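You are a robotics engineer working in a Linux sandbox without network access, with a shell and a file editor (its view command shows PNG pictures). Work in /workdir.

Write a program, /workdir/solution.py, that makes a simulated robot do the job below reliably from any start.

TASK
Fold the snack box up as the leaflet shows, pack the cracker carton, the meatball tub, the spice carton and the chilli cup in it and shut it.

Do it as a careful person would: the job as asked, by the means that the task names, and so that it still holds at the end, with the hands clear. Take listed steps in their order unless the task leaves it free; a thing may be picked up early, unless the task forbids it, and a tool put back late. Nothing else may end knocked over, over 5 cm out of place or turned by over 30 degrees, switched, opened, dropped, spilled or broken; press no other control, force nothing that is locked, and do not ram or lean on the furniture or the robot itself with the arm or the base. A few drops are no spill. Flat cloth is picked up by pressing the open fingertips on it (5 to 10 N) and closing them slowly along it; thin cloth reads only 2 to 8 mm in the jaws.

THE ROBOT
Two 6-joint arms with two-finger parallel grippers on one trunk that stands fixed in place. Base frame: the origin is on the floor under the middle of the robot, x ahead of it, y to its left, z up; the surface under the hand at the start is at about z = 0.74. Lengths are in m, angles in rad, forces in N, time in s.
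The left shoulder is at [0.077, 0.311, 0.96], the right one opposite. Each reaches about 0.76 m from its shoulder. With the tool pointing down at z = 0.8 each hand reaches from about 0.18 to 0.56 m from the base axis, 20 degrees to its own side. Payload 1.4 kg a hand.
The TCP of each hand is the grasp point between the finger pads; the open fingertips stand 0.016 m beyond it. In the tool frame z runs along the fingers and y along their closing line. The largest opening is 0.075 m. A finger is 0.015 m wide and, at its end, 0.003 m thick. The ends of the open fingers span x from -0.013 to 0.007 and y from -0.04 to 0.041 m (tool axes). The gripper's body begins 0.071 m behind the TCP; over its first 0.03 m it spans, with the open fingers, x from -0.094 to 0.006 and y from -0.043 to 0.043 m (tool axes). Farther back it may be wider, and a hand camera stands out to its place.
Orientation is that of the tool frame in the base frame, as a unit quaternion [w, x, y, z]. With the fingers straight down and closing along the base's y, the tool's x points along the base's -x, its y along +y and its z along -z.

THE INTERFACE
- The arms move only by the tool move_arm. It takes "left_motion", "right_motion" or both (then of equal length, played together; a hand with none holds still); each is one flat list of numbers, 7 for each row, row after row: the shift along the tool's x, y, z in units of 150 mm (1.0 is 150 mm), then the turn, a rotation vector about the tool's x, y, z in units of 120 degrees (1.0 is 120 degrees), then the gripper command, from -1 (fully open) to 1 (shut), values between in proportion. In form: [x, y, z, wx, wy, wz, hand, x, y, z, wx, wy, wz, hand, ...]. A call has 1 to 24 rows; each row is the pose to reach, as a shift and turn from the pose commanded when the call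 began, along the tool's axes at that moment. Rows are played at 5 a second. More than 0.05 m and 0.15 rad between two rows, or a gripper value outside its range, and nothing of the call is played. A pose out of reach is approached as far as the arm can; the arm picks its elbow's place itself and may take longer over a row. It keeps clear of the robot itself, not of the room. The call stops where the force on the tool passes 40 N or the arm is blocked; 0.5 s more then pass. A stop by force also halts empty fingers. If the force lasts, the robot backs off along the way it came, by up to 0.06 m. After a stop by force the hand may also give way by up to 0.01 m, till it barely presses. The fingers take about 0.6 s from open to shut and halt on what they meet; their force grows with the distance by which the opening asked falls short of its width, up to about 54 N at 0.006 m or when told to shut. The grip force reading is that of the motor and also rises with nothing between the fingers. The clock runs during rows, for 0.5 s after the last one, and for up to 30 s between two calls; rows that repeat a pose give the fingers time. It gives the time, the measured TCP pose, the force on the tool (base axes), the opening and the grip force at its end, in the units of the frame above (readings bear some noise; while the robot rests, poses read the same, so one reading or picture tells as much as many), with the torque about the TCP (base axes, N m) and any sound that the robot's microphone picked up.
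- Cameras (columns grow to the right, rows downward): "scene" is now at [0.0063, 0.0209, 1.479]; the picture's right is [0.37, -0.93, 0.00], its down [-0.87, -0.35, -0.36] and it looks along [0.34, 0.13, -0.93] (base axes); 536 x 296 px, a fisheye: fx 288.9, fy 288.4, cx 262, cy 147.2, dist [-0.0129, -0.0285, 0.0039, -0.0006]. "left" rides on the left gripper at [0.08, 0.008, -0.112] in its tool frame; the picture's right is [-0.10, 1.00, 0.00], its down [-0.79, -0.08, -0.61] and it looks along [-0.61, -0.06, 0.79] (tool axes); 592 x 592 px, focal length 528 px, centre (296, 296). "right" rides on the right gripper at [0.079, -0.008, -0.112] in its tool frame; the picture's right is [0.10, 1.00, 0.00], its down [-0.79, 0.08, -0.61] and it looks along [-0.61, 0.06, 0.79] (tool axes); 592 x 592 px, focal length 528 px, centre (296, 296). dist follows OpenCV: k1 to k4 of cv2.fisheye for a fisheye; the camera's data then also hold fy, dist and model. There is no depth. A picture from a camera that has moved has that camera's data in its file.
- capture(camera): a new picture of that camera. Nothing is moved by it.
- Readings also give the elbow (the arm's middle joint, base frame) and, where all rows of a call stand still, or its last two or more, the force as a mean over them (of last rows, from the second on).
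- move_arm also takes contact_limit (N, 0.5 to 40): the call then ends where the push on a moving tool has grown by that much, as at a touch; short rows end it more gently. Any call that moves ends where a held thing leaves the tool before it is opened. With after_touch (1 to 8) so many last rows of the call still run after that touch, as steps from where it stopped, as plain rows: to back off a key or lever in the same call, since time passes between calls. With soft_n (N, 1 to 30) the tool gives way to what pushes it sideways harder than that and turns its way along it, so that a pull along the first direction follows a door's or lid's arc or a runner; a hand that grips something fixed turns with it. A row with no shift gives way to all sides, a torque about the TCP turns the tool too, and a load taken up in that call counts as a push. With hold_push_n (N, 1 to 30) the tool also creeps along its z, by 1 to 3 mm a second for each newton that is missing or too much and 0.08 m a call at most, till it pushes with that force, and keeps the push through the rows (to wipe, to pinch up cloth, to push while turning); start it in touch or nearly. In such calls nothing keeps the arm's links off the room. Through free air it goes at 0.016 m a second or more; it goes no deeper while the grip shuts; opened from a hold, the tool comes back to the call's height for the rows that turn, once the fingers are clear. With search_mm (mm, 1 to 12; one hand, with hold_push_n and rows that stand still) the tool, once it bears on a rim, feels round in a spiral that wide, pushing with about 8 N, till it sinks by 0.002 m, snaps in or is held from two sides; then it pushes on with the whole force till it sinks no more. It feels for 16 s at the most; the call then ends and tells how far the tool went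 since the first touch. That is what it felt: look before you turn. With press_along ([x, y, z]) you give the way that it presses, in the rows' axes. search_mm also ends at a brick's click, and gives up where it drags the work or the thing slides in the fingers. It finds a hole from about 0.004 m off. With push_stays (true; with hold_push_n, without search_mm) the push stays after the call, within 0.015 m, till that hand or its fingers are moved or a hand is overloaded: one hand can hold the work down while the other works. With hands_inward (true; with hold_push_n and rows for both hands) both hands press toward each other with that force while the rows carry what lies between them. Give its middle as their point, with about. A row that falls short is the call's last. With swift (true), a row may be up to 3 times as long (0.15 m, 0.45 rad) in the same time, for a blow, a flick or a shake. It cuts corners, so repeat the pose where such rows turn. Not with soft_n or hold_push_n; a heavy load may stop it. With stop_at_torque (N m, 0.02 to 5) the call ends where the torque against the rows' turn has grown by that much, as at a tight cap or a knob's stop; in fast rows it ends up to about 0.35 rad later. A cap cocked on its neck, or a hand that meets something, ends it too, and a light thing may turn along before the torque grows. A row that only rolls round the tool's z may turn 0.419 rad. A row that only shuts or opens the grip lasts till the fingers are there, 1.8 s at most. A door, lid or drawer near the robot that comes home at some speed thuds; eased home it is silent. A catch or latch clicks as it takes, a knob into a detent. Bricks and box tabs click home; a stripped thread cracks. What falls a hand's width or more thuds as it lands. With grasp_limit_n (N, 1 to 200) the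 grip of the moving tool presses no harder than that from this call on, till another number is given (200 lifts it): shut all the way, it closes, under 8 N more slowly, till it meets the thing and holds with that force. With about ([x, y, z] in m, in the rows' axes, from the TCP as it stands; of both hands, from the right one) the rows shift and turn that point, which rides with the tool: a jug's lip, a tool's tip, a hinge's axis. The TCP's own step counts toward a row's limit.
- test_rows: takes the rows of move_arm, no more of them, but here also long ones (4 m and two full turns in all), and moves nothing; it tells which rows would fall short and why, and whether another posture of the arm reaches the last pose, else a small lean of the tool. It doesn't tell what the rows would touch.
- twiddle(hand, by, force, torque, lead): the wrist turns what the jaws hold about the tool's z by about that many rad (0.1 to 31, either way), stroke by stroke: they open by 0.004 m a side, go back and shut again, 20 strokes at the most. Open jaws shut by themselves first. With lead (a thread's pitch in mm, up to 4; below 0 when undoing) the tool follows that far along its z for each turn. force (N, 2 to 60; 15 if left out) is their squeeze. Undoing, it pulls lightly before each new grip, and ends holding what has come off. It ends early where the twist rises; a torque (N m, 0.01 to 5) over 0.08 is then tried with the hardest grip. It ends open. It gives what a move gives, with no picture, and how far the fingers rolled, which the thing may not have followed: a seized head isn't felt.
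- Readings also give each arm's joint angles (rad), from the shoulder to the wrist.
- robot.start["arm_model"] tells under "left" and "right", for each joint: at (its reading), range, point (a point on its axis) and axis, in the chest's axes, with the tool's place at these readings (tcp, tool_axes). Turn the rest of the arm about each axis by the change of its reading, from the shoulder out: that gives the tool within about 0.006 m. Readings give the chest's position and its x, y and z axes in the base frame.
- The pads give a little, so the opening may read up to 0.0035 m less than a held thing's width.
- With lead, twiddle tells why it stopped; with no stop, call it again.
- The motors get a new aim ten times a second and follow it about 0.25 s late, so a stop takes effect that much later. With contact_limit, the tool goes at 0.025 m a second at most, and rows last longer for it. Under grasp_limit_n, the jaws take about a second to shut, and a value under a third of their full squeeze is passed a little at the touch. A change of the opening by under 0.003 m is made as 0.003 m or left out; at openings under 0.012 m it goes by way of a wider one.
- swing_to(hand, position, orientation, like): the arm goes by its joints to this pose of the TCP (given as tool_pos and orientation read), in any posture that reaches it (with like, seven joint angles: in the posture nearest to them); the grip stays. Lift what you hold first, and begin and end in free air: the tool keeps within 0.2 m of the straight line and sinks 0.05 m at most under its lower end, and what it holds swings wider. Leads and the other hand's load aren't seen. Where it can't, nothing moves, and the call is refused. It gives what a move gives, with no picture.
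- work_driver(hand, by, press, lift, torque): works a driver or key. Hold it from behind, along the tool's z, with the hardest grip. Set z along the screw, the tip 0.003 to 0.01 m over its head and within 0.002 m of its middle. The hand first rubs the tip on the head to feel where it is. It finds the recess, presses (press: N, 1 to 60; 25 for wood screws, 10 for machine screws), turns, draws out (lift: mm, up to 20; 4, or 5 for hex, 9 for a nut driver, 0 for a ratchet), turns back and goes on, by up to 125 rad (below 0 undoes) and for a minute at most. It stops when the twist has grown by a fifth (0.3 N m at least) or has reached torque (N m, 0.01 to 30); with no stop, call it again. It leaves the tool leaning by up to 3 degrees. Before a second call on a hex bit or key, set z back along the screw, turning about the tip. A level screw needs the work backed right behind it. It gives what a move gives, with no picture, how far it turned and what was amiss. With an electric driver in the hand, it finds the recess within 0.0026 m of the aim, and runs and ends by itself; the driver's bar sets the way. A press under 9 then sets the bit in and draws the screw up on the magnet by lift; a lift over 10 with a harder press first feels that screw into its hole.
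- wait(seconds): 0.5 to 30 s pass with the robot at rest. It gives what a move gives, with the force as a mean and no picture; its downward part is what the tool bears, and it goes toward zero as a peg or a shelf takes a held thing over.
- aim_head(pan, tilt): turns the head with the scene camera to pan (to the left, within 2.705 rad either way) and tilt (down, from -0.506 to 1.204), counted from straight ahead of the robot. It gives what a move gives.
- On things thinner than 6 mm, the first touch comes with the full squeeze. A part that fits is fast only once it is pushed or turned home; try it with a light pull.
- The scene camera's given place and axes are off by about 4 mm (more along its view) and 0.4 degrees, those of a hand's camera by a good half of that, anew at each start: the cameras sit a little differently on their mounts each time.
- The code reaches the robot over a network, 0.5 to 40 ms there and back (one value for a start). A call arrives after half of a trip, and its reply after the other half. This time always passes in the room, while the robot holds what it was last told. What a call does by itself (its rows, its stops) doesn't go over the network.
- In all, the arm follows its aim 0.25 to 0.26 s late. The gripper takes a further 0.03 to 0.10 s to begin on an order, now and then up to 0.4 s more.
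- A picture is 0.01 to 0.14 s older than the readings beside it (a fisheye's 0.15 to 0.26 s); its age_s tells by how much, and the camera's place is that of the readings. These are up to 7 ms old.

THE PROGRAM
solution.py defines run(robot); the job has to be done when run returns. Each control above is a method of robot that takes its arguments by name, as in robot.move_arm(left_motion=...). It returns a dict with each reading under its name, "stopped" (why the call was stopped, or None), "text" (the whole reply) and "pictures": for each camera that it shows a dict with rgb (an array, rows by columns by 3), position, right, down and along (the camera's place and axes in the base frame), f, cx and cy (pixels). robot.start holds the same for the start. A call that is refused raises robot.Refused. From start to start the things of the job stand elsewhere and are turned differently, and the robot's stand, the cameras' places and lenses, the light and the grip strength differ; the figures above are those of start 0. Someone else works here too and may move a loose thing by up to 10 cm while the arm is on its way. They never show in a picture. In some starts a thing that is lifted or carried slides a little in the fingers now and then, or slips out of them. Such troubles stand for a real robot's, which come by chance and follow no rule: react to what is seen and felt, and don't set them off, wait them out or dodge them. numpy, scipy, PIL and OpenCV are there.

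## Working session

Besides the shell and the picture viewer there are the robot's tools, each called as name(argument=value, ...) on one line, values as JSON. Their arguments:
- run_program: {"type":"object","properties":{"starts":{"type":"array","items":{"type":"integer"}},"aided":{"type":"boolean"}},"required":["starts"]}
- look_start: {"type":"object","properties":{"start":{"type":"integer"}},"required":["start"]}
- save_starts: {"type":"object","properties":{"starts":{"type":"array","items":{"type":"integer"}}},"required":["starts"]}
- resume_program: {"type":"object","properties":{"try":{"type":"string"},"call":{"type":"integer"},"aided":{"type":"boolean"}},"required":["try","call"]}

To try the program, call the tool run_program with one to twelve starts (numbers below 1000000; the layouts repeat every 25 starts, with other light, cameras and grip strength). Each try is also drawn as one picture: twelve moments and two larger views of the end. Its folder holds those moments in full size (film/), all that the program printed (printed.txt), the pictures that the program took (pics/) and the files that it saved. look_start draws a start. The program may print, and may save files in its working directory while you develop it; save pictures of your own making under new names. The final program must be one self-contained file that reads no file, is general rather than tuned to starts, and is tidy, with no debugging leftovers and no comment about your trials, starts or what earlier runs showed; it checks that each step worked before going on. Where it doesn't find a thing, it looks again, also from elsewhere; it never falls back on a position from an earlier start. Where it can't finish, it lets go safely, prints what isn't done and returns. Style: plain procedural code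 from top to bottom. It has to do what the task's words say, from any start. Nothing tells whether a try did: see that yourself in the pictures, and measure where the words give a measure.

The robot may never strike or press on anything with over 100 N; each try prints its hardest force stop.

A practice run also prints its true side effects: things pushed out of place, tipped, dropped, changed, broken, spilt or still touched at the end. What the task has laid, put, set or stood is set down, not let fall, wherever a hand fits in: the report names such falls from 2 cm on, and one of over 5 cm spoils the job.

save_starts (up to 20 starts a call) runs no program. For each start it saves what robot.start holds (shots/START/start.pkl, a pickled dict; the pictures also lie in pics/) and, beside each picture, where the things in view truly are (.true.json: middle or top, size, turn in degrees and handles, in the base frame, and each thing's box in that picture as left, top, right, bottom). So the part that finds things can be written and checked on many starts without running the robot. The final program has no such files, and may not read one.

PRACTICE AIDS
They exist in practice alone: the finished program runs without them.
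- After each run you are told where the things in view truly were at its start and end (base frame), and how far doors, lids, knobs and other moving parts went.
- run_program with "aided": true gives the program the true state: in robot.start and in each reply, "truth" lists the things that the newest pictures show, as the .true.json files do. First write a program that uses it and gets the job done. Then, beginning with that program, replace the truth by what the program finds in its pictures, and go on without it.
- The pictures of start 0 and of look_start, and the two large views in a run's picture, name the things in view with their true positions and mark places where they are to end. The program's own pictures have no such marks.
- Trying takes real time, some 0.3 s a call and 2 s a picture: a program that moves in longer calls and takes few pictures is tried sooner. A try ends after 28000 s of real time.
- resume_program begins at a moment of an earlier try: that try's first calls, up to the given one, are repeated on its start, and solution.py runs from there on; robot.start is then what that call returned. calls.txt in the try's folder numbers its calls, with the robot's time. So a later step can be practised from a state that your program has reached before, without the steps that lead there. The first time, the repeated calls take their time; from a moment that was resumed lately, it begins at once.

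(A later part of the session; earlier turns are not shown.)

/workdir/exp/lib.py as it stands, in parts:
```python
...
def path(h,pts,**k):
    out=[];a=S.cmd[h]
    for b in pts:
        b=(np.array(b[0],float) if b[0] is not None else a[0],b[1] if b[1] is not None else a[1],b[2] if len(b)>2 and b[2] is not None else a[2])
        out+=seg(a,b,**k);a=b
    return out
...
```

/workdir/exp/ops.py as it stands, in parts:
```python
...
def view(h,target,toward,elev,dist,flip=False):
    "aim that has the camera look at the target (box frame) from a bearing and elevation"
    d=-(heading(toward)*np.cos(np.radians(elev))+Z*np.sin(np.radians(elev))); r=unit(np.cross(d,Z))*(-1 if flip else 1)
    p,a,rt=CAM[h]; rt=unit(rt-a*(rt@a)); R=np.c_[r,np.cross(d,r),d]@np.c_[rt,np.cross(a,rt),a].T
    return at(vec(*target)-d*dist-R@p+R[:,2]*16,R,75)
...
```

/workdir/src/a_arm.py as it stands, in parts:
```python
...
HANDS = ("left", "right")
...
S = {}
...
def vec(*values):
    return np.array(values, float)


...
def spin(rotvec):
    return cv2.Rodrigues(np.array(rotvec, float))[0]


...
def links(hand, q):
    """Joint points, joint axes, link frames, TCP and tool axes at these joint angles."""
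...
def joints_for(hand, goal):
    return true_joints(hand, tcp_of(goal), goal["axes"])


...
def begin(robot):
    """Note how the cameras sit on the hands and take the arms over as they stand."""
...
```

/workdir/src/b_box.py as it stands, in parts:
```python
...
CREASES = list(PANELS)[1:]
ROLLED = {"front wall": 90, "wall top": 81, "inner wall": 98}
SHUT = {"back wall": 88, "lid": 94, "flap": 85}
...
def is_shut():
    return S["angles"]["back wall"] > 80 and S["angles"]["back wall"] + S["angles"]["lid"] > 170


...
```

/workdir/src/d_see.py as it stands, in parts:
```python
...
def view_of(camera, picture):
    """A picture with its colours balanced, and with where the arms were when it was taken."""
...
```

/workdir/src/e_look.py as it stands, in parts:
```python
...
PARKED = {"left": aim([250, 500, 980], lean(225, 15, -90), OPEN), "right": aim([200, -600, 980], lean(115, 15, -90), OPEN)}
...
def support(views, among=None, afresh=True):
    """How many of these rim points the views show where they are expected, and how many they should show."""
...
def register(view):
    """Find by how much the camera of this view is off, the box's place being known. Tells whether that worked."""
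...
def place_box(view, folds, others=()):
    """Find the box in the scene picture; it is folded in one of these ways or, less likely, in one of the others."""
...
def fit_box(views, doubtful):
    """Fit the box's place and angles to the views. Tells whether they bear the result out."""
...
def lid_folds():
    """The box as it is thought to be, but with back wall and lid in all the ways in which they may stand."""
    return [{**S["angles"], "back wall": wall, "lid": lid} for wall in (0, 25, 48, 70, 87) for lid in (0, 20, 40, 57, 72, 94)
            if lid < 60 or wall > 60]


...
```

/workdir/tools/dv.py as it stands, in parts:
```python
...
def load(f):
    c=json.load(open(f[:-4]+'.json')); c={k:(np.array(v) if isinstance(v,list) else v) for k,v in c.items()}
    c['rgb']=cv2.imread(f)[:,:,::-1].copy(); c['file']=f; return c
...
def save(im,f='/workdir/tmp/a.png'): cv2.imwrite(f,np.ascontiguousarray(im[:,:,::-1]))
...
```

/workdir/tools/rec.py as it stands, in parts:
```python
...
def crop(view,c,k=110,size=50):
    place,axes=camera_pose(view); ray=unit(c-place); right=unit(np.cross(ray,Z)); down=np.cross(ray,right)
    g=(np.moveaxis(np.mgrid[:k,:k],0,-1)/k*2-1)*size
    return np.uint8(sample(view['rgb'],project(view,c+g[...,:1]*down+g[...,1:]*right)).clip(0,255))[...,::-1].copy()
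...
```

```bash
cd /workdir && ls runs/139_start168/film; ls runs/139_start168/pics | tail -24; cat src/j_shut.py; grep -n "def let_go" -A32 src/*.py | cut -d- -f3- | head -60
```

```text
00_0s.png
01_231s.png
02_676s.png
03_895s.png
04_1131s.png
05_1308s.png
06_1455s.png
07_1517s.png
08_1682s.png
09_1787s.png
10_1925s.png
11_1973s.png
927_scene.json
927_scene.png
930_right.json
930_right.png
932_right.json
932_right.png
936_scene.json
936_scene.png
941_scene.json
941_scene.png
944_right.json
944_right.png
946_right.json
946_right.png
950_scene.json
950_scene.png
957_scene.json
957_scene.png
960_right.json
960_right.png
962_right.json
962_right.png
966_scene.json
966_scene.png


# ------------------------------------------------------------------ shutting


def behind_wall(angle, by, width, out, force=(0, 0, 0)):
    """The aim that has the right hand's lower finger on the back wall's outside, so far out from its foot."""
    tip = on_panel("back wall", (-10, -BASE_Y - out, -2), {"back wall": angle})
    return at(tip, rot(X, by) @ tilted(-15, 0), width, -1, force)


def lower_lid():
    """One finger pushes the back wall upright, then the other brings the lid down till its wings are inside."""
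    now = S["angles"]["back wall"]
    arrive("right", moved(behind_wall(now, 57, 8, 43), (0, -45, 8)))
    hold_under_lid()
    move("right", [moved(behind_wall(now, 57, 8, 43), -15 * Y)], step=10)
    angles = np.linspace(now, 90, 9)[1:]
    shove("right", [behind_wall(angle, 57 + min(9, (angle - now) / 4), 8, 43, (0, 0.5, up))
                    for angle, up in zip(angles, np.interp(angles, (55, 80), (-0.125, 0.07)))], 10, close=2)
    push = min(8, np.linalg.norm(S["aim"]["right"]["force"]))
    for by, width, out, up in ((66, 22, 43, 1.2), (64, 38, 41, 0), (55, 46, 39, -2),
                               (48, 54, 38, -3), (42, 60, 38, -3), (36, 62, 38, -3)):
        play(braced("right", [behind_wall(90, by, width, out, (0, push, up))]))
    if to_box(read_tip("right", -1))[1] < -103:
        raise Trouble("the lid does not come down")
    move("right", [at((-12, -85, 35), rot(X, 38) @ tilted(-15, 0), 64, -1, 1.5 * Y)])
    here = to_box(read_tip("left"))
    move("left", [at(spot, tilted(-10, 50)) for spot in (here, here + (0, 6, 6), (-12, 115, 70), (-12, 110, 100))], step=12)


def shut_lid():
    """The left finger bends the flap in behind the front wall and guides it down while the right hand presses the lid."""
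    behind = at((-12, -85, 35), rot(X, 38) @ tilted(-15, 0), 64, -1)

    def on_lid(z, by, forward, down):
        return at((-12, -84 + 68 * np.cos(np.radians(by)), z), rot(X, by) @ tilted(-15, 0), 68, 1, (0, forward, -down))

    if S["angles"]["back wall"] < 65:
        lower_lid()
    else:
        arrive("right", moved(behind, (0, -25, 25)))
        arrive("left", at((-12, 120, 110), tilted(-10, 50)))
        move("right", [behind], step=8)
    S["angles"].update({"back wall": 86, "lid": 72})
    for y, z, by in ((92, 94, 50), (84, 86, 50), (74, 81, 48), (64, 79, 43), (56, 78, 38), (54, 70, 33)):
        work({"left": [at((-12, y, z), tilted(-10, by))], "right": [behind]}, firm=4.5, close=3)
    push, steep = min(4, read_push("left") @ rot(Z, S["box"][2]) @ -Y), tilted(-10, 33)
    for low, z, by, down in ((62, 68, 34, 2), (56, 62, 30, 5), (52, 58, 28, 7), (50, 55, 26, 9)):
        play({"left": [at((-12, 57, low), steep, force=-push * Y)], "right": [on_lid(z, by, push, down)]})
    if to_box(read_tip("right", 1))[2] > 66:
        move("right", [on_lid(72, 34, 0, 0), behind], step=8)
        move("left", [at((-12, y, z), steep) for y, z in ((57, 70), (85, 85), (120, 100))], step=10)
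        raise Trouble("the flap does not go in")
    inside = to_box(read_tip("left"))[1]
    for share, z in ((0.5, 52), (0, 58), (0, 68)):
        play({"left": [at((-12, 76 + share * (inside - 76), z), steep, force=-share * push * Y)],
              "right": [on_lid(53, 26, share * push, 9)]})
    move("left", [at((0, 95, 100), steep)], step=12)
    move("left", [over_flap(105)])
    move("left", [over_flap(70), over_flap(60, 4)], step=6)
    S["angles"].update(SHUT)
    easy = dict(S["aim"]["right"], force=0 * Z)
    move("right", [easy, moved(easy, (0, -12, 10)), moved(easy, (0, -40, 60))], step=12)
    press_home()


def over_flap(z, down=0):
    return at((0, 56, z), tilted(-10, 30), force=-down * Z)


def press_home():
    """Press on the lid's front till it is down; easing off in between frees a flap that stands on the goods."""
    for _ in range(3):
        move("left", [over_flap(52, 10)], step=6, rest=1)
        S["home"] = to_box(read_tip("left"))[2] < 53
        if S["home"]:
            break
        move("left", [over_flap(80), over_flap(70), over_flap(60, 4)], step=6)
    let_go("left")


def press_lid():
    arrive("left", over_flap(115))
    move("left", [over_flap(85), over_flap(60, 4)], step=8)
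    S["angles"].update(SHUT)
    press_home()


def push_onto_table():
    """Push the shut box by its near side, with both fingertips, till it stands back from the table's edge."""
    goal, x = at((-112, 0, 34), tilted(0, 0), 50), min(S["edge"] + 125, S["things"]["leaflet"][:, 0].min() - 130)
    arrive("right", moved(goal, (-16, 0, 65)))
    move("right", [moved(goal, -16 * X), goal], step=8)
    play(with_box(S["box"] + max(0, x - S["box"][0]) * X))
    move("right", [moved(S["aim"]["right"], (-15, 0, up)) for up in (0, 65)], step=10)


def lid_covers_goods():
    """Whether the head sees card, but for the lid's print, all over the box's opening."""
    view, opening = snap("scene"), np.moveaxis(np.mgrid[-75:76:5, -65:66:5, 53:54], 0, -1)[:, :, 0]
    return sample(np.float32(card_mask(view)), project(view, from_box(opening))).mean() > 0.72
src/g_hold.py:76:def let_go(hand):
    """Take the load off a hand where it stands, open what it grips and draw it back."""
    goal, width = S["aim"][hand], read_width(hand)
    here = aim(read_tip(hand), goal["axes"], width)
    if goal["force"].any():
        move(hand, [dict(here, width=goal["width"], squeeze=goal["squeeze"])], step=15)
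    if goal["squeeze"] or (width > 1 and S["reply"][hand + "_grasp_force"] > 3):
        here = dict(here, width=min(OPEN, width + 20))
        move(hand, [here], rest=2)
    move(hand, [moved(backed(here, 3), 3 * Z), moved(backed(here, 25), 25 * Z)], step=15)


def with_box(place):
    """The way along which the right hand goes with the box to a new place; the box is then taken to be there."""
    first, goal, way = S["box"], S["aim"]["right"], []
    held = dict(goal, tip=to_box(goal["tip"]), axes=rot(Z, -first[2]) @ goal["axes"])
    for S["box"] in np.linspace(first, place, 3 + int(np.linalg.norm((place - first) * [1, 1, 4]) / 10)):
        way.append(at(**held))
    return {"right": way}


def hooked(ear, tip, tilt, width, which, down=0.0, squeeze=0):
    """An aim for the outer or inner fingertip at a back ear. ear: its end of the box and which way round the hand is."""
    s, flip = ear
    return at(tip, lean(0, -s * tilt, 90 - 90 * flip), width, s * flip * which, (0, 0, -down), squeeze)


def beside_ear(ear, out, z, down=0):
    return hooked(ear, (ear[0] * out, -104, z), -4, 66, OUTER, down)


def catch_ear(ear, hold=None):
    """One fingertip feels for the flat back ear's outer edge, the other slides into the slit beside it. Tells where that is."""
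```

View /workdir/runs/139_start168/film.png

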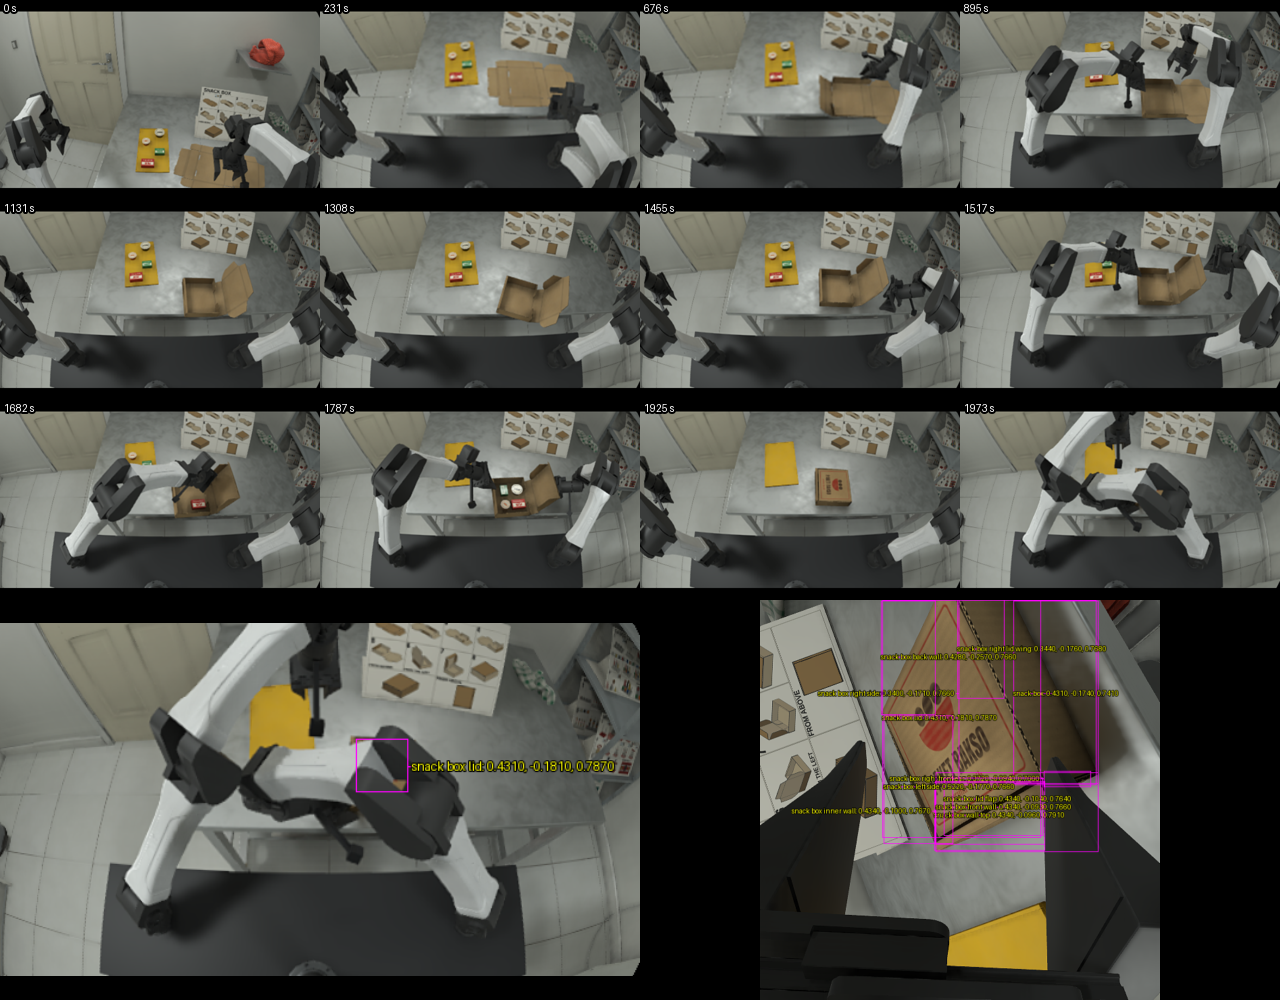

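```bash
cd /workdir && sed -n 1,75p src/g_hold.py; cat runs/139_start168/printed.txt; python - <<'E'
import json
for n in ("957_scene","960_right","962_right","966_scene"):
    print(n, json.load(open(f"runs/139_start168/pics/{n}.json")))
E
```

```text
# ------------------------------------------------------------------ holding and shifting the box

OUTER, INNER = 1, -1


def box_in_place():
    """Whether the head still sees the box's edges, both those along and those across, where it saw them last."""
    view, (nudge, shown) = snap("scene"), S["seen"]
    view["nudge"] = nudge
    match_card(view, 6)
    along_x = abs(np.einsum("nij,nj->ni", placed_panels()[0][RIM_PANEL], np.cross(RIM_OUT, Z)) @ heading(S["box"][2])) > 0.7
    counts = (support([view], shown & way, False) for way in (along_x, ~along_x))
    return all(found > 0.55 * expected - 4 for found, expected in counts)


def arrive(hand, goal):
    """Come through free air to an aim by the box, and see that the box is still where it was."""
    if abs(read_width(hand) - goal["width"]) > 4:
        set_jaws(hand, goal["width"])
    swing(hand, goal, rest=2)
    if not box_in_place():
        raise Trouble("the box is not where it was")


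def press(hand, spot, axes, down, inward=0.0):
    """Come down on a spot of the box lightly with the fingertips, then bear on it, down and away from the front."""
    goal, force = at(spot, axes), rot(Z, S["box"][2]) @ vec(0, -inward, -down)
    arrive(hand, moved(goal, 45 * Z))
    move(hand, [moved(goal, 15 * Z)])
    move(hand, [moved(goal, -3 * Z), moved(goal, -3 * Z, force=force)], step=5)
    move(hand, [dict(goal, tip=read_tip(hand), force=force)])
    if np.linalg.norm(read_tip(hand) - goal["tip"]) > 20:
        raise Trouble("the " + hand + " hand slipped off the box")


def ease(hand, goal):
    """Zero where an aim leaves the arm enough room to its limits and the trunk, else less."""
    return min(0, spare(hand, goal) - 0.15, (trunk_room(hand, joints_for(hand, goal), goal["width"]) - 20) / 200)


def reaching(spot, toward, by, roll=0):
    """The left tool's axes for a spot of the box, leant by so much, or otherwise where its reach or the trunk needs it."""
    leans = [lean(toward, angle, roll) for angle in (*range(by, 50, 3), *range(by, -21, -3))]
    return max(leans, key=lambda axes: ease("left", at(spot, axes)))


def hold_front():
    """The left hand holds the box down by its flat front wall."""
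    press("left", (0, 95, 2), reaching((0, 95, 2), 115, 32), 14)


def hold_wall_top():
    """The left hand holds the box down by the top of its rolled front wall."""
    press("left", (0, 75.5, 53), tilted(-12, 35), 12, 2.5)


def hold_under_lid():
    """The same with the hand laid back, out of the lid's way."""
    press("left", (10, 74, 53), tilted(-12, 50), 16, 2.5)


def hold_wall():
    """The left hand grips the rolled front wall, as near its middle as it reaches, and bears down on it."""
    goals = [at((x, 78, 28), tilted(-28, 0), 35) for x in range(5, -46, -10)]
    goal = max(goals, key=lambda goal: min(0.05, spare("left", moved(goal, 60 * Z))))
    arrive("left", moved(goal, 60 * Z))
    move("left", [goal, dict(goal, width=15)])
    move("left", [dict(goal, width=9, squeeze=9)], rest=3, grasp_limit_n=25)
    if read_width("left") < 5:
        raise Trouble("the left hand has missed the front wall")
    move("left", [dict(goal, width=9, squeeze=9, force=-8 * Z)])


Trying again: the left arm stopped: out of reach
Stopped because the left arm stopped: out of reach - not done: shutting it
957_scene {'position': [0.0162, -0.0001, 1.4838], 'right': [-0.0011, -1.0, 0.0], 'down': [-0.9005, 0.001, -0.4348], 'along': [0.4348, -0.0005, -0.9005], 'f': 288.9, 'cx': 262.0, 'cy': 147.2, 'fy': 288.4, 'dist': [-0.0129, -0.0285, 0.0039, -0.0006], 'model': 'fisheye', 'age_s': 0.192}
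960_right {'position': [0.341, -0.2616, 1.0126], 'right': [-0.6827, 0.7307, -0.0025], 'down': [0.607, 0.569, 0.5547], 'along': [0.4067, 0.3772, -0.832], 'f': 528.4, 'cx': 296.0, 'cy': 296.0, 'age_s': 0.024}
962_right {'position': [0.3444, -0.3553, 0.9668], 'right': [-0.946, 0.012, -0.3241], 'down': [-0.2236, 0.6997, 0.6786], 'along': [0.2349, 0.7144, -0.6592], 'f': 528.4, 'cx': 296.0, 'cy': 296.0, 'age_s': 0.021}
966_scene {'position': [0.0162, -0.0001, 1.4838], 'right': [-0.0011, -1.0, 0.0], 'down': [-0.9005, 0.001, -0.4349], 'along': [0.4349, -0.0005, -0.9005], 'f': 288.9, 'cx': 262.0, 'cy': 147.2, 'fy': 288.4, 'dist': [-0.0129, -0.0285, 0.0039, -0.0006], 'model': 'fisheye', 'age_s': 0.193}
```

View /workdir/runs/139_start168/film/11_1973s.png

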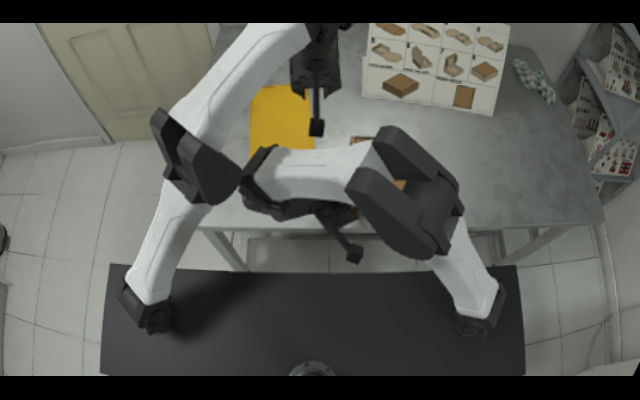

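```bash
cd /workdir && grep -n "def is_shut" -A8 src/*.py; grep -n "^SHUT\|^ROLLED\|^CREASES" src/*.py; grep -n "def is_locked" -A8 src/*.py; grep -n "def turn_flap" -A32 src/h_fold.py; grep -n "def snap(" -A28 src/d_see.py; grep -n "def camera_pose" -A14 src/d_see.py; grep -n "def adjust" -A32 src/d_see.py; grep -n "def own_knobs" -A8 src/d_see.py; grep -n "^LEEWAY" src/*.py; sed -n 880,915p runs/139_start168/calls.txt | tr '\n' ';'; ls tools tmp/*.py | head -80
```

```text
src/b_box.py:65:def is_shut():
src/b_box.py-66-    return S["angles"]["back wall"] > 80 and S["angles"]["back wall"] + S["angles"]["lid"] > 170
src/b_box.py-67-
src/b_box.py-68-
src/b_box.py-69-def is_locked(name):
src/b_box.py-70-    return is_rolled() and (name in ROLLED or "front ear" in name)
src/b_box.py-71-
src/b_box.py-72-
src/b_box.py-73-def panel_frames(angles):
src/b_box.py:45:CREASES = list(PANELS)[1:]
src/b_box.py:46:ROLLED = {"front wall": 90, "wall top": 81, "inner wall": 98}
src/b_box.py:47:SHUT = {"back wall": 88, "lid": 94, "flap": 85}
src/b_box.py:69:def is_locked(name):
src/b_box.py-70-    return is_rolled() and (name in ROLLED or "front ear" in name)
src/b_box.py-71-
src/b_box.py-72-
src/b_box.py-73-def panel_frames(angles):
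src/b_box.py-74-    """For each panel, the turn and shift that take the flat blank's points to their place in the box frame."""
src/b_box.py-75-    frames = {"base": (np.eye(3), np.zeros(3))}
src/b_box.py-76-    for name in CREASES:
src/b_box.py-77-        parent, crease, out, _ = PANELS[name]
254:def turn_flap():
255-    crease(("flap", (0, -308), 54, 1), 118, hold_under_lid, {"lid": -10, "back wall": -13})
30:def snap(camera):
31-    return view_of(camera, call("capture", camera=camera)["pictures"][camera])
32-
33-
34-def camera_pose(view):
35-    """Where the view's camera truly was, as far as its errors are known."""
36-    if view["camera"] in HANDS:
37-        tcp, tool = true_pose(view["camera"], view["q"])
38-        offset, turn = S["mount"][view["camera"]]
39-        place, axes = tcp + tool @ offset, tool @ turn
40-    else:
41-        place, axes = view["pose"]
42-    slip = S["errors"][view["camera"]][18:24] + view["nudge"]
43-    return place + axes @ slip[:3], axes @ spin(slip[3:])
44-
45-
46-def project(view, points):
47-    """Pixel places of points of the base frame."""
48-    (place, axes), lens = camera_pose(view), view["lens"]
49-    ray = (points - place) @ axes
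50-    flat = ray[..., :2] / np.maximum(ray[..., 2:], 1)
51-    if "dist" in lens:
52-        angle = np.arctan(np.linalg.norm(flat, axis=-1, keepdims=True))
53-        flat = unit(flat) * angle * np.polyval([*lens["dist"][::-1], 1], angle**2)
54-    return flat * [lens["f"], lens.get("fy", lens["f"])] + [lens["cx"] - 0.5, lens["cy"] - 0.5]
55-
56-
57-def sample(image, pixels):
58-    pixels = np.float32(pixels)
34:def camera_pose(view):
35-    """Where the view's camera truly was, as far as its errors are known."""
36-    if view["camera"] in HANDS:
37-        tcp, tool = true_pose(view["camera"], view["q"])
38-        offset, turn = S["mount"][view["camera"]]
39-        place, axes = tcp + tool @ offset, tool @ turn
40-    else:
41-        place, axes = view["pose"]
42-    slip = S["errors"][view["camera"]][18:24] + view["nudge"]
43-    return place + axes @ slip[:3], axes @ spin(slip[3:])
44-
45-
46-def project(view, points):
47-    """Pixel places of points of the base frame."""
48-    (place, axes), lens = camera_pose(view), view["lens"]
221:def adjust(views, knobs, reaches, panels=PANELS, leeway=LEEWAY):
222-    """Turn the knobs till the model's edges lie on those of the views."""
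223-    shared = len(knobs)
224-    knobs = knobs + [knob for view in views for knob in own_knobs(view, leeway)]
225-    for reach in reaches:
226-        misfits = [match_card(view, reach, panels) for view in views]
227-        for _ in range(2):
228-            weight, pull = np.eye(len(knobs)), vec(*[(usual - holder[key]) / spread for holder, key, usual, spread in knobs])
229-            for number, misfit in enumerate(misfits):
230-                own = np.r_[:shared, shared + 6 * number + np.arange(6)]
231-                now, slopes = slopes_of(misfit, [knobs[i] for i in own])
232-                trusted = slopes / (1 + (4 * now / reach)**2) / (reach / 2)**2
233-                weight[np.ix_(own, own)] += trusted @ slopes.T
234-                pull[own] -= trusted @ now
235-            for (holder, key, _, spread), change in zip(knobs, np.linalg.solve(weight, pull)):
236-                holder[key] += spread * change
237-
238-
239-def card_mask(view):
240-    red, green, blue = np.moveaxis(view["rgb"] + 3, -1, 0)
241-    return (red > 1.25 * blue) & (red < 2.6 * blue) & (green > 0.66 * red) & (green > 1.08 * blue) & (red > 35)
242-
243-
244-def board_mask(view):
245-    red, green, blue = np.moveaxis(view["rgb"] + 3, -1, 0)
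246-    return (green > 2.2 * blue) & (red > green) & (red < 1.7 * green)
247-
248-
249-def card_chart(view):
250-    """The top view's cells as 1 where they show card or what is in the box, -1 elsewhere and 0 where the robot hides them."""
251-    if "chart" not in view:
252-        card = binary_fill_holes(cv2.morphologyEx(np.uint8(card_mask(view)), cv2.MORPH_CLOSE, np.ones((3, 3))))
253-        view["chart"] = np.pad(top_view(view, view["clear"] * np.where(card & ~board_mask(view), 1, -1).astype(np.float32)), 125)
206:def own_knobs(view, leeway):
207-    """A view's camera may be off by itself, by about the leeway in mm and rad."""
208-    return [(view["nudge"], i, 0, leeway[i // 3]) for i in range(6)]
209-
210-
211-def slopes_of(misfit, knobs):
212-    """The misfit, and how it changes when each knob (holder, key, expected value, spread) is turned by its spread."""
213-    now, slopes = misfit(), []
214-    for holder, key, _, spread in knobs:
src/d_see.py:95:LEEWAY = (0.6, 0.0015)
880 1828.4 s move_arm;881 1829.8 s move_arm;882 1830.7 s move_arm;883 1832.8 s move_arm;884 1835.2 s move_arm;885 1836.3 s move_arm;886 1837.3 s move_arm;887 1838.6 s move_arm;888 1843.2 s move_arm;889 1846.4 s move_arm;890 1846.4 s capture;891 1850.7 s move_arm;892 1855.7 s move_arm;893 1855.8 s capture;894 1860.8 s move_arm;895 1860.9 s capture;896 1866.0 s move_arm;897 1871.5 s move_arm;898 1876.0 s move_arm;899 1876.1 s capture;900 1878.8 s move_arm;901 1880.8 s move_arm;902 1883.1 s move_arm;903 1887.1 s move_arm;904 1887.2 s capture;905 1891.2 s move_arm;906 1895.6 s move_arm;907 1895.7 s capture;908 1897.7 s move_arm;909 1897.7 s capture;910 1902.0 s move_arm;911 1907.4 s move_arm;912 1912.5 s move_arm;913 1912.5 s capture;914 1913.6 s move_arm;915 1915.8 s move_arm;tmp/bl.py
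tmp/blk.py
tmp/e1.py
tmp/fs2.py
tmp/full.py
tmp/g1.py
tmp/g2.py
tmp/g3.py
tmp/g4.py
tmp/g5.py
tmp/g6.py
tmp/g7.py
tmp/g8.py
tmp/head.py
tmp/hw.py
tmp/i_pack_127.py
tmp/i_pack_130.py
tmp/i_pack_a.py
tmp/i_pack_b.py
tmp/k_job_127.py
tmp/m1.py
tmp/m2.py
tmp/new.py
tmp/p1.py
tmp/p10.py
tmp/p2.py
tmp/p3.py
tmp/p4.py
tmp/p5.py
tmp/p6.py
tmp/p7.py
tmp/p8.py
tmp/p9.py
tmp/push_ease.py
tmp/q.py
tmp/q1.py
tmp/q2.py
tmp/q3.py
tmp/q4.py
tmp/q5.py
tmp/q6.py
tmp/sheet.py
tmp/sol.py
tmp/sol_107.py
tmp/sol_111.py
tmp/sol_112.py
tmp/sol_127.py
tmp/sol_129.py
tmp/sol_130.py
tmp/sol_131.py
tmp/sol_131_ok.py
tmp/sol_134.py
tmp/sol_136.py
tmp/sol_139.py
tmp/solid.py
tmp/stub.py
tmp/stub138.py
tmp/t1.py
tmp/t2.py
tmp/t3.py
tmp/t4.py
tmp/t5.py
tmp/t6.py
tmp/v1.py
tmp/wl.py
tmp/wl2.py
tmp/x.py

tools:
__pycache__
ba.py
bodyfit.py
build.sh
cal1.py
cal2.py
cal3.py
cal5.py
cal6.py
cal7.py
carry.py
```

```bash
cd /workdir && python - <<'E'
from PIL import Image
d="runs/139_start168/pics/"
ims=[Image.open(d+n+".png").convert("RGB") for n in ("957_scene","960_right","962_right")]
ims[0]=ims[0].crop((220,60,420,240)).resize((658,592),Image.LANCZOS)
W=sum(i.width for i in ims)
o=Image.new("RGB",(W,592)); x=0
for i in ims: o.paste(i,(x,0)); x+=i.width
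o.save("tmp/last168.png")
E
```

```text
(no output)
```

View /workdir/tmp/last168.png

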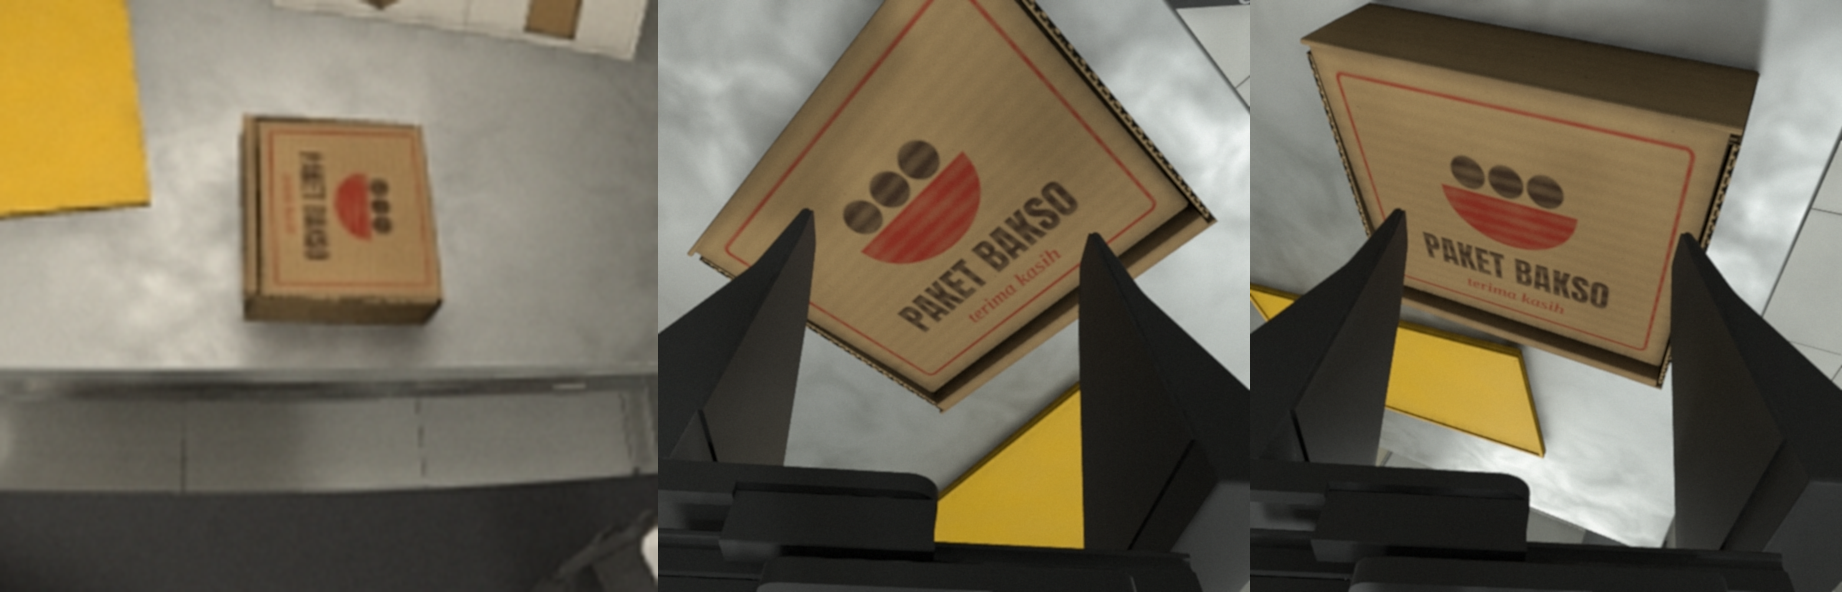

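```bash
cd /workdir && sed -n 1,32p src/d_see.py; sed -n 60,205p src/d_see.py; sed -n 1,66p src/b_box.py; grep -n "def crease" -A40 src/h_fold.py; grep -n "def survey" -A30 src/f_survey.py
```

```text
# ------------------------------------------------------------------ cameras


def picture_pose(picture):
    axes = Rotation.from_matrix(np.c_[picture["right"], picture["down"], picture["along"]]).as_matrix()
    return 1000 * vec(*picture["position"]), axes


def view_of(camera, picture):
    """A picture with its colours balanced, and with where the arms were when it was taken."""
    rgb = cv2.GaussianBlur(picture["rgb"].astype(np.float32), (0, 0), 0.6 if camera == "scene" else 0.8)
    coarse = cv2.blur(rgb, (7, 7))[::7, ::7].reshape(-1, 3) + 1
    cast = np.log(coarse[coarse[:, 1] > 40] / coarse[coarse[:, 1] > 40, 1:2])
    warmth = cast[:, 0] - cast[:, 2]
    rgb /= np.exp(np.median(cast[warmth < np.percentile(warmth, 5) + 0.15], axis=0)).astype(np.float32)
    place, axes = picture_pose(picture)
    slope = np.hypot(*np.gradient(np.log(rgb[..., 0] + 15)))
    busy = cv2.GaussianBlur(slope, (0, 0), 0.8 if camera == "scene" else 2) - cv2.GaussianBlur(slope, (0, 0), 8)
    view = {"camera": camera, "lens": picture, "rgb": rgb, "warm": rgb[..., 0] - rgb[..., 2], "busy": busy,
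            "pose": (place, axes), "nudge": np.zeros(6)}
    if camera in HANDS:
        offset, turn = S["mount"][camera]
        view["q"] = joints_at(camera, place - axes @ turn.T @ offset, axes @ turn.T)
    view["clear"] = clear_of_robot(view, rgb.shape[:2])
    return view


def snap(camera):
    return view_of(camera, call("capture", camera=camera)["pictures"][camera])



def clear_of_robot(view, size):
    """The picture's pixels that show neither an arm nor the trunk's plate."""
    (place, axes), f = camera_pose(view), view["lens"]["f"]
    clear = np.ones(size, np.uint8)
    parts = [(strip, np.ones(len(strip))) for strip in PLATE]
    for hand in HANDS:
        own = hand == view["camera"]
        middles, radii = arm_balls(hand, view["q"] if own else read_joints(hand), OPEN if own else read_width(hand), true=True)
        clear[int(0.78 * size[0]):] *= not own
        parts += [(middles[group], radii[group]) for group in BALL_GROUPS]
    for middles, radii in parts:
        seen = (middles - place) @ axes[:, 2] > radii + 10
        rims = middles[seen, None] + radii[seen, None, None] * (CIRCLE @ axes.T)
        if seen.any():
            cv2.fillConvexPoly(clear, cv2.convexHull(np.int32(project(view, rims).reshape(-1, 2).clip(-5000, 5000))), 0)
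    return cv2.erode(clear, np.ones((int(f / 50),) * 2), borderValue=0)


def top_view(view, image, height=0):
    """The image as it lies on a level plane at this height over the table; rows go with x and columns with y."""
    return sample(image, project(view, TOP_GRID + (TABLE + height) * Z))


CIRCLE = vec(*[heading(degrees) for degrees in range(0, 360, 30)])
PLATE = [vec(*[[x, y + side, 859] for x in range(-40, 161, 20) for side in (-58, 58)]) for y in range(-406, 407, 116)]
TOP_STEP = 3
TOP_GRID = np.moveaxis(np.mgrid[0:960:TOP_STEP, -840:660:TOP_STEP, 0:1], 0, -1)[:, :, 0].astype(float)


# ------------------------------------------------------------------ seeing the box

SLOTS = [[(s * 32, 72), (s * 68.6, 72), (s * 68.6, 76.5), (s * 32, 76.5)][::s] for s in (1, -1)]
MAP_ORIGIN = vec(-150, -335)
LEEWAY = (0.6, 0.0015)


def blank_map():
    """The flat blank in half millimetres: each panel's number, or -1."""
    chart = np.full((1060, 600), -1, np.int8)
    for number, outline in [*enumerate(panel[3] for panel in PANELS.values()), *[(-1, slot) for slot in SLOTS]]:
        cv2.fillPoly(chart, [np.int32(32 * (vec(*outline) - MAP_ORIGIN))], number, shift=4)
    return chart


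def panel_at(points):
    column, row = np.moveaxis(np.int32(np.clip(2 * (points[..., :2] - MAP_ORIGIN) + 0.5, 0, [599, 1059])), -1, 0)
    return BLANK[row, column]


def rim_points():
    """Points along the panels' outlines: their panel, place, outward direction and whether the edge is a cut one."""
    rows = []
    for number, outline in [*enumerate(panel[3] for panel in PANELS.values()), *[(0, slot) for slot in SLOTS]]:
        for a, b in zip(vec(*outline), np.roll(outline, -1, 0)):
            length, (x, y) = np.linalg.norm(b - a), unit(b - a)
            for t in np.linspace(2, length - 2, int(length / 4)) * (length >= 8):
                rows.append([number, *(a + t * vec(x, y)), 0, -y, x, 0])
    numbers, places, outward = np.int32(rows)[:, 0], vec(*rows)[:, 1:4], vec(*rows)[:, 4:]
    return numbers, places, outward, panel_at(places + outward) < 0


BLANK = blank_map()
RIM_PANEL, RIM, RIM_OUT, RIM_CUT = rim_points()


def placed_panels():
    """Turns and shifts that take the flat blank's points into the base frame, by panel number."""
    turns, shifts = zip(*panel_frames(S["angles"]).values())
    return rot(Z, S["box"][2]) @ np.array(turns), from_box(shifts)


def placed(panels, numbers, points):
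    return np.einsum("nij,nj->ni", panels[0][numbers], points) + panels[1][numbers]


def first_hit(panels, eye, points):
    """The panel that the line of sight through each point meets first (or -1), and how far beyond the point."""
    turns, shifts = panels
    start = np.einsum("pi,pij->pj", eye - shifts, turns)[:, None]
    rays = unit(points - eye) @ turns
    far = (CARD * (start[..., 2] > CARD / 2) - start[..., 2]) / (rays[..., 2] + 1e-9)
    far[(far < 0) | (panel_at(start + far[..., None] * rays) != np.arange(len(turns))[:, None])] = np.inf
    return np.where(np.isinf(far.min(0)), -1, far.argmin(0)), far.min(0) - np.linalg.norm(points - eye, axis=1)


def card_edges(view):
    """The rim points that this view should show, and which of them show as a line rather than as the end of the card."""
    panels, eye = placed_panels(), camera_pose(view)[0]
    turns = panels[0][RIM_PANEL]
    local = np.einsum("ni,nij->nj", eye - panels[1][RIM_PANEL], turns) - RIM
    flat = RIM + CARD * Z * (local[:, 2:] > CARD / 2)
    points, out = placed(panels, RIM_PANEL, flat), np.einsum("nij,nj->ni", turns, RIM_OUT)
    pixels = project(view, points)
    along = unit(project(view, points + np.cross(out, turns[:, :, 2])) - pixels)
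    normals = along[:, ::-1] * [1, -1]
    scale = ((project(view, points + out) - pixels) * normals).sum(1)
    thick = abs(((project(view, points + CARD * turns[:, :, 2]) - pixels) * normals).sum(1))
    inward = out * (2.5 / np.maximum(abs(scale), 0.01))[:, None]
    inner, outer = (first_hit(panels, eye, points + s * inward)[0] for s in (-1, 1))
    bare, level = RIM_CUT & (first_hit(panels, eye, points)[1] > -3), turns[:, 2, 2] > 0.9
    fluted = bare & ((local * RIM_OUT).sum(1) > 0) & (thick > 1.5)
    apart = bare & (inner == RIM_PANEL) & (outer >= 0) & (abs((turns[:, :, 2] * panels[0][outer, :, 2]).sum(1)) < 0.8)
    line = (fluted | apart) & ~level
    flat[line & fluted, 2] = CARD / 2
    keep = (line | (inner == RIM_PANEL) & ((outer < 0) | fluted)) & (sample(view["clear"], pixels[None])[0] > 0)
    pixels = project(view, placed(panels, RIM_PANEL, flat))
    return np.flatnonzero(keep), flat[keep], pixels[keep], (normals * np.sign(scale)[:, None])[keep], line[keep]


def find_edges(view, pixels, normals, line, reach):
    """Where, within reach along each normal, the card's colour ends or a line lies, and whether it is plain enough."""
    if not len(pixels):
        return pixels, np.zeros(0, bool)
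    offsets = np.arange(-reach - 2, reach + 2.1, 0.5)
    spots = pixels[:, None] + offsets[:, None] * normals[:, None]
    warm, busy = (np.mean([sample(view[image], spots + aside * normals[:, None, ::-1] * [1, -1]) for aside in (-2, 0, 2)], axis=0)
                  for image in ("warm", "busy"))
    plain = np.where(line[:, None], busy[:, 3:-3] / 0.006, warm[:, 1:-5] - warm[:, 5:-1])
    peaks = (plain[:, 1:-1] >= plain[:, :-2]) & (plain[:, 1:-1] > plain[:, 2:])
    worth = peaks * np.minimum(plain[:, 1:-1], 0.7 * plain.max(1, keepdims=True)) / (1 + (offsets[4:-4] / reach)**2)
    rows, best = np.arange(len(pixels)), worth.argmax(1)
    before, peak, after = (plain[rows, best + i] for i in range(3))
    offset = offsets[4:-4][best] + 0.25 * np.clip((before - after) / np.minimum(before - 2 * peak + after, -1e-3), -2, 2)
    least = np.where(line, 1, np.maximum(5, 0.22 * warm[rows, best + 1]))
    return pixels + offset[:, None] * normals, peaks[rows, best] & (peak > least)


def misfit_of(view, rims, flat, spots, normals):
    return lambda: ((project(view, placed(placed_panels(), RIM_PANEL[rims], flat)) - spots) * normals).sum(1)


def rims_of(panels):
    return np.isin(RIM_PANEL, [list(PANELS).index(name) for name in panels])


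def match_card(view, reach, panels=PANELS):
    """Pair the panels' expected edges with those in the picture; returns what tells how far they lie apart."""
    rims, flat, pixels, normals, line = card_edges(view)
    spots, found = find_edges(view, pixels, normals, line, max(1.5, reach * (0.4 if view["camera"] == "scene" else 1)))
    view["support"] = rims, found
    found = found & rims_of(panels)[rims]
    return misfit_of(view, rims[found], flat[found], spots[found], normals[found])




# ------------------------------------------------------------------ the box

BASE_X, BASE_Y = 91.5, 81.5
EAR_Y, WALL_Y, TOP_Y = 78.2, 130.6, 137.5
WING_X, FLAP_Y = 87.0, 284.0
TABLE, CARD = 740, 3


def mirrored(half):
    return half + [(-x, y) for x, y in half[::-1]]


def panel_table():
    """name: parent, a point of its crease, the way it extends when flat, its outline in the flat blank."""
    table = {
        "base": (None, (0, 0), (0, 1), mirrored([(BASE_X, BASE_Y), (BASE_X, -BASE_Y)])),
        "front wall": ("base", (0, BASE_Y), (0, 1), mirrored([(92.9, WALL_Y), (92.9, BASE_Y)])),
        "wall top": ("front wall", (0, WALL_Y), (0, 1), mirrored([(88.5, TOP_Y), (88.9, WALL_Y)])),
        "inner wall": ("wall top", (0, TOP_Y), (0, 1), mirrored(
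            [(34, 183.5), (35, 186.5), (67.5, 186.5), (68.5, 183.5), (85.7, 183.5), (88.5, TOP_Y)])),
        "back wall": ("base", (0, -BASE_Y), (0, -1), mirrored([(BASE_X, -BASE_Y), (BASE_X, -WALL_Y)])),
        "lid": ("back wall", (0, -WALL_Y), (0, -1), mirrored([(WING_X, -WALL_Y), (WING_X, -FLAP_Y)])),
        "flap": ("lid", (0, -FLAP_Y), (0, -1), mirrored([(82.1, -FLAP_Y), (70.4, -324.7)])),
    }
    for end, s in ENDS.items():
        for name, parent, crease, out, outline in (
                (" side", "base", (BASE_X, 0), (1, 0),
                 [(BASE_X, EAR_Y), (140.4, EAR_Y), (140.4, -EAR_Y), (BASE_X, -EAR_Y)]),
                (" front ear", end + " side", (0, EAR_Y), (0, 1),
                 [(94.7, EAR_Y), (94.7, 137.3), (128.4, 137.3), (138.5, 117.1), (138.4, EAR_Y)]),
                (" back ear", end + " side", (0, -EAR_Y), (0, -1),
                 [(138.4, -EAR_Y), (138.5, -115), (128.4, -135.1), (94.6, -135.1), (94.6, -EAR_Y)]),
                (" wing", "lid", (WING_X, 0), (1, 0),
                 [(WING_X, -137.1), (99.3, -141), (110.3, -152), (119.3, -165.6), (127.8, -182.5), (127.8, -261.5),
                  (WING_X, -277.5)])):
            table[end + name] = (parent, (s * crease[0], crease[1]), (s * out[0], out[1]),
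                                 [(s * x, y) for x, y in outline[::s]])
    return table


ENDS = {"far": 1, "near": -1}
PANELS = panel_table()
CREASES = list(PANELS)[1:]
ROLLED = {"front wall": 90, "wall top": 81, "inner wall": 98}
SHUT = {"back wall": 88, "lid": 94, "flap": 85}


def family(name):
    """The panel and all that hang on it."""
    return [name] + [member for child in CREASES if PANELS[child][0] == name for member in family(child)]


def curled(curl):
    """How the two creases of the front wall's roll share this angle when nothing presses on them."""
    top = np.interp(curl, (0, 80), (0, 54))
    return {"wall top": top, "inner wall": curl - top}


def is_rolled():
    return bool(S["angles"]["inner wall"] > 90)


def is_shut():
    return S["angles"]["back wall"] > 80 and S["angles"]["back wall"] + S["angles"]["lid"] > 170
56:def crease(grip, peak, hold, giving=None):
57-    """Pinch a panel, turn it about its crease up to the peak and ease it back; other panels give by so many degrees."""
58-    name, now, rest = grip[0], dict(S["angles"]), 0.55 * peak - 3
59-
60-    def turned(angle, width=2):
61-        share = np.clip((angle - 60) / (peak - 60), 0, 1)
62-        return pinching(grip, {name: angle, **{other: now[other] + share * by for other, by in (giving or {}).items()}}, width)
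63-
64-    take(grip, 40, opening=35, hold=hold)
65-    move("right", [turned(angle) for angle in np.r_[np.linspace(now[name], peak, 16), np.linspace(peak, rest, 8)]], turn=8)
66-    S["angles"][name] = rest
67-    move("right", [turned(rest, 25)], rest=1)
68-    move("right", [backed(turned(rest, 25), 40)], step=20)
69-    let_go("left")
70-
71-
72-def flatten(name, spot, along, slant, flip, away, hold):
73-    """Set the jaws across the V of a panel and its parent and shut them, so that the crease keeps a right angle.
74-
75-    spot lies on the crease; the fingers point along it, slanted toward the V's opening, and come from the direction away.
76-    """
77-    parent, hinge, out, outline = PANELS[name]
78-    out, length, now = vec(*out, 0), max((vec(*outline) - hinge) @ out), S["angles"][name]
79-    turn, shift = panel_frames(S["angles"])[parent]
80-
81-    def astride(angle, extra=0, force=0, back=0):
82-        gape = np.radians(180 - angle)
83-        low, high = -31 * out, (length if length < 45 else 31) * (Z * np.sin(gape) - out * np.cos(gape))
84-        split = max(np.arctan2((high - low) @ out, (high - low) @ Z), gape / 4)
85-        closing, opening = out * np.sin(split) + Z * np.cos(split), Z * np.sin(split) - out * np.cos(split)
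86-        deep = max(low @ opening, high @ opening) + 5
87-        first, last = -deep * np.tan(split) - 1.2, min(length, deep / np.cos(gape - split)) * np.sin(gape - split) + 1.2
88-        tip = vec(*spot, CARD / 2) + (deep - 6) * opening + (first + last) / 2 * closing + back * away
89-        axes = facing(along * np.cos(np.radians(slant)) + opening * np.sin(np.radians(slant)), flip * np.cross(along, opening))
90-        return at(turn @ tip + shift, turn @ axes, min(OPEN, last - first + extra), 0, -force * turn @ out)
91-
92-    arrive("right", astride(now, 20, back=55))
93-    hold()
94-    move("right", [astride(now, 12)], step=15, grasp_limit_n=45)
95-    if np.linalg.norm(read_tip("right") - astride(now)["tip"]) > 13:
96-        raise Trouble("the jaws do not get across the " + name)
59:def survey():
60-    """With the arms out of the way, find the blank, the leaflet, the board and the table's edge."""
61-    S["box"], S["angles"] = TOP_GRID.mean((0, 1)), dict.fromkeys(CREASES, 0.0)
62-    park()
63-    for pan, tilt in ((0, 1.12), (-0.25, 1.18), (0.25, 1.05)):
64-        call("aim_head", pan=pan, tilt=tilt)
65-        view = snap("scene")
66-        S["box"], _, share = search_box(view, range(-180, 180, 3))
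67-        if share > 0.4:
68-            adjust([view], place_knobs(), (8, 4))
69-            S["edge"], S["board"] = find_table_edge(view), find_board(view)
70-            S["things"] = {"leaflet": find_leaflet(view), "board": board_points(35)}
71-            return
72-    raise Trouble("the flat box is not in view")
```

save_starts(starts=[168])

```text
shots/168: start.pkl, pics/000_scene.true.json, pics/000_right.true.json, pics/000_left.true.json
```

```bash
cd /workdir && cat > tmp/r168.py <<'E'
import sys, json, pickle, numpy as np
sys.path.insert(0,'.')
from PIL import Image
import importlib
M=importlib.import_module(sys.argv[1] if len(sys.argv)>1 else "solution")
globals().update({k:v for k,v in vars(M).items() if not k.startswith("__")})
st=pickle.load(open("shots/168/start.pkl","rb"))
class R:
    start=st
    class Refused(Exception): pass
    def swing_to(self,**k): return {}
begin(R())
rep=dict(st)
for h in HANDS:
    tcp,ax=links(h,joints_for(h,PARKED[h]))[3:]
    x,y,z,w=Rotation.from_matrix(ax).as_quat()
    rep[h+"_tool_pos"]=tcp/1000; rep[h+"_orientation"]=[w,x,y,z]
S["reply"]=rep
def pic(n):
    d=json.load(open(f"runs/139_start168/pics/{n}.json")); d["rgb"]=np.array(Image.open(f"runs/139_start168/pics/{n}.png").convert("RGB")); return view_of(n.split("_")[1],d)
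A={n:90.0 for n in CREASES}; A.update(ROLLED); A.update(SHUT)
S["seated"]=True
import types
orig=M.camera_pose
def cp(view):
    p,a=orig(view)
    if "fix" in view:
        p,a=p+a@view["fix"][:3],a@spin(view["fix"][3:])
    return p,a
M.camera_pose=cp
S["box"]=vec(431,-174,2); S["angles"]=dict(A)
sc=pic("957_scene"); place_box(sc,[dict(A)]); print("box",S["box"].round(1))
true=S["box"].copy()
hv=[pic("960_right"),pic("962_right")]
for v in hv:
    S["angles"]=dict(A); S["box"]=true.copy()
    print("reg",register(v),v["nudge"].round(3),support([v]))
    v["fix"]=v["nudge"].copy(); v["nudge"][:]=0
def show(t): print(t,S["box"].round(1),{k:round(float(S["angles"][k])) for k in SHUT},is_shut())
for trial in range(6):
    S["box"]=true+np.random.default_rng(trial).normal(0,[4,4,2]); S["angles"]=dict(A)
    for k in SHUT: S["angles"][k]+=np.random.default_rng(trial+9).normal(0,2)
    place_box(sc,[S["angles"],dict(S["angles"])],lid_folds()); show("scene")
    for v in hv: v["nudge"][:]=0; v["fix"][:3]+=np.random.default_rng(trial).normal(0,0.7,3)
    print(fit_box([sc]+hv,list(SHUT))); show("  fit")
E
timeout 120 python tmp/r168.py
```

```text
box [ 432.3 -173.1   -3. ]
reg True [ 8.241 -2.285  6.304 -0.075 -0.021  0.03 ] (165, 194)
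reg True [-7.0740e+00  4.9660e+00  4.6417e+01 -5.2000e-02 -1.0300e-01 -1.4000e-02] (77, 88)
scene [ 432.3 -173.2   -3. ] {'back wall': 86, 'lid': 95, 'flap': 85} True
True
  fit [ 432.2 -174.1   -2.9] {'back wall': 89, 'lid': 90, 'flap': 81} True
scene [ 432.3 -173.3   -3. ] {'back wall': 86, 'lid': 95, 'flap': 84} True
True
  fit [ 432.2 -173.    -3. ] {'back wall': 88, 'lid': 94, 'flap': 80} True
scene [ 432.3 -173.1   -3. ] {'back wall': 86, 'lid': 95, 'flap': 86} True
True
  fit [ 431.9 -173.5   -2.9] {'back wall': 86, 'lid': 93, 'flap': 87} True
scene [ 432.3 -173.2   -3. ] {'back wall': 86, 'lid': 95, 'flap': 86} True
True
  fit [ 430.5 -175.1   -2.9] {'back wall': 90, 'lid': 90, 'flap': 87} True
scene [ 432.3 -173.2   -2.7] {'back wall': 86, 'lid': 95, 'flap': 88} True
True
  fit [ 431.3 -175.8   -2.9] {'back wall': 91, 'lid': 90, 'flap': 80} True
scene [ 432.3 -173.2   -2.8] {'back wall': 86, 'lid': 95, 'flap': 87} True
True
  fit [ 432.4 -176.7   -2.8] {'back wall': 91, 'lid': 90, 'flap': 79} True
```

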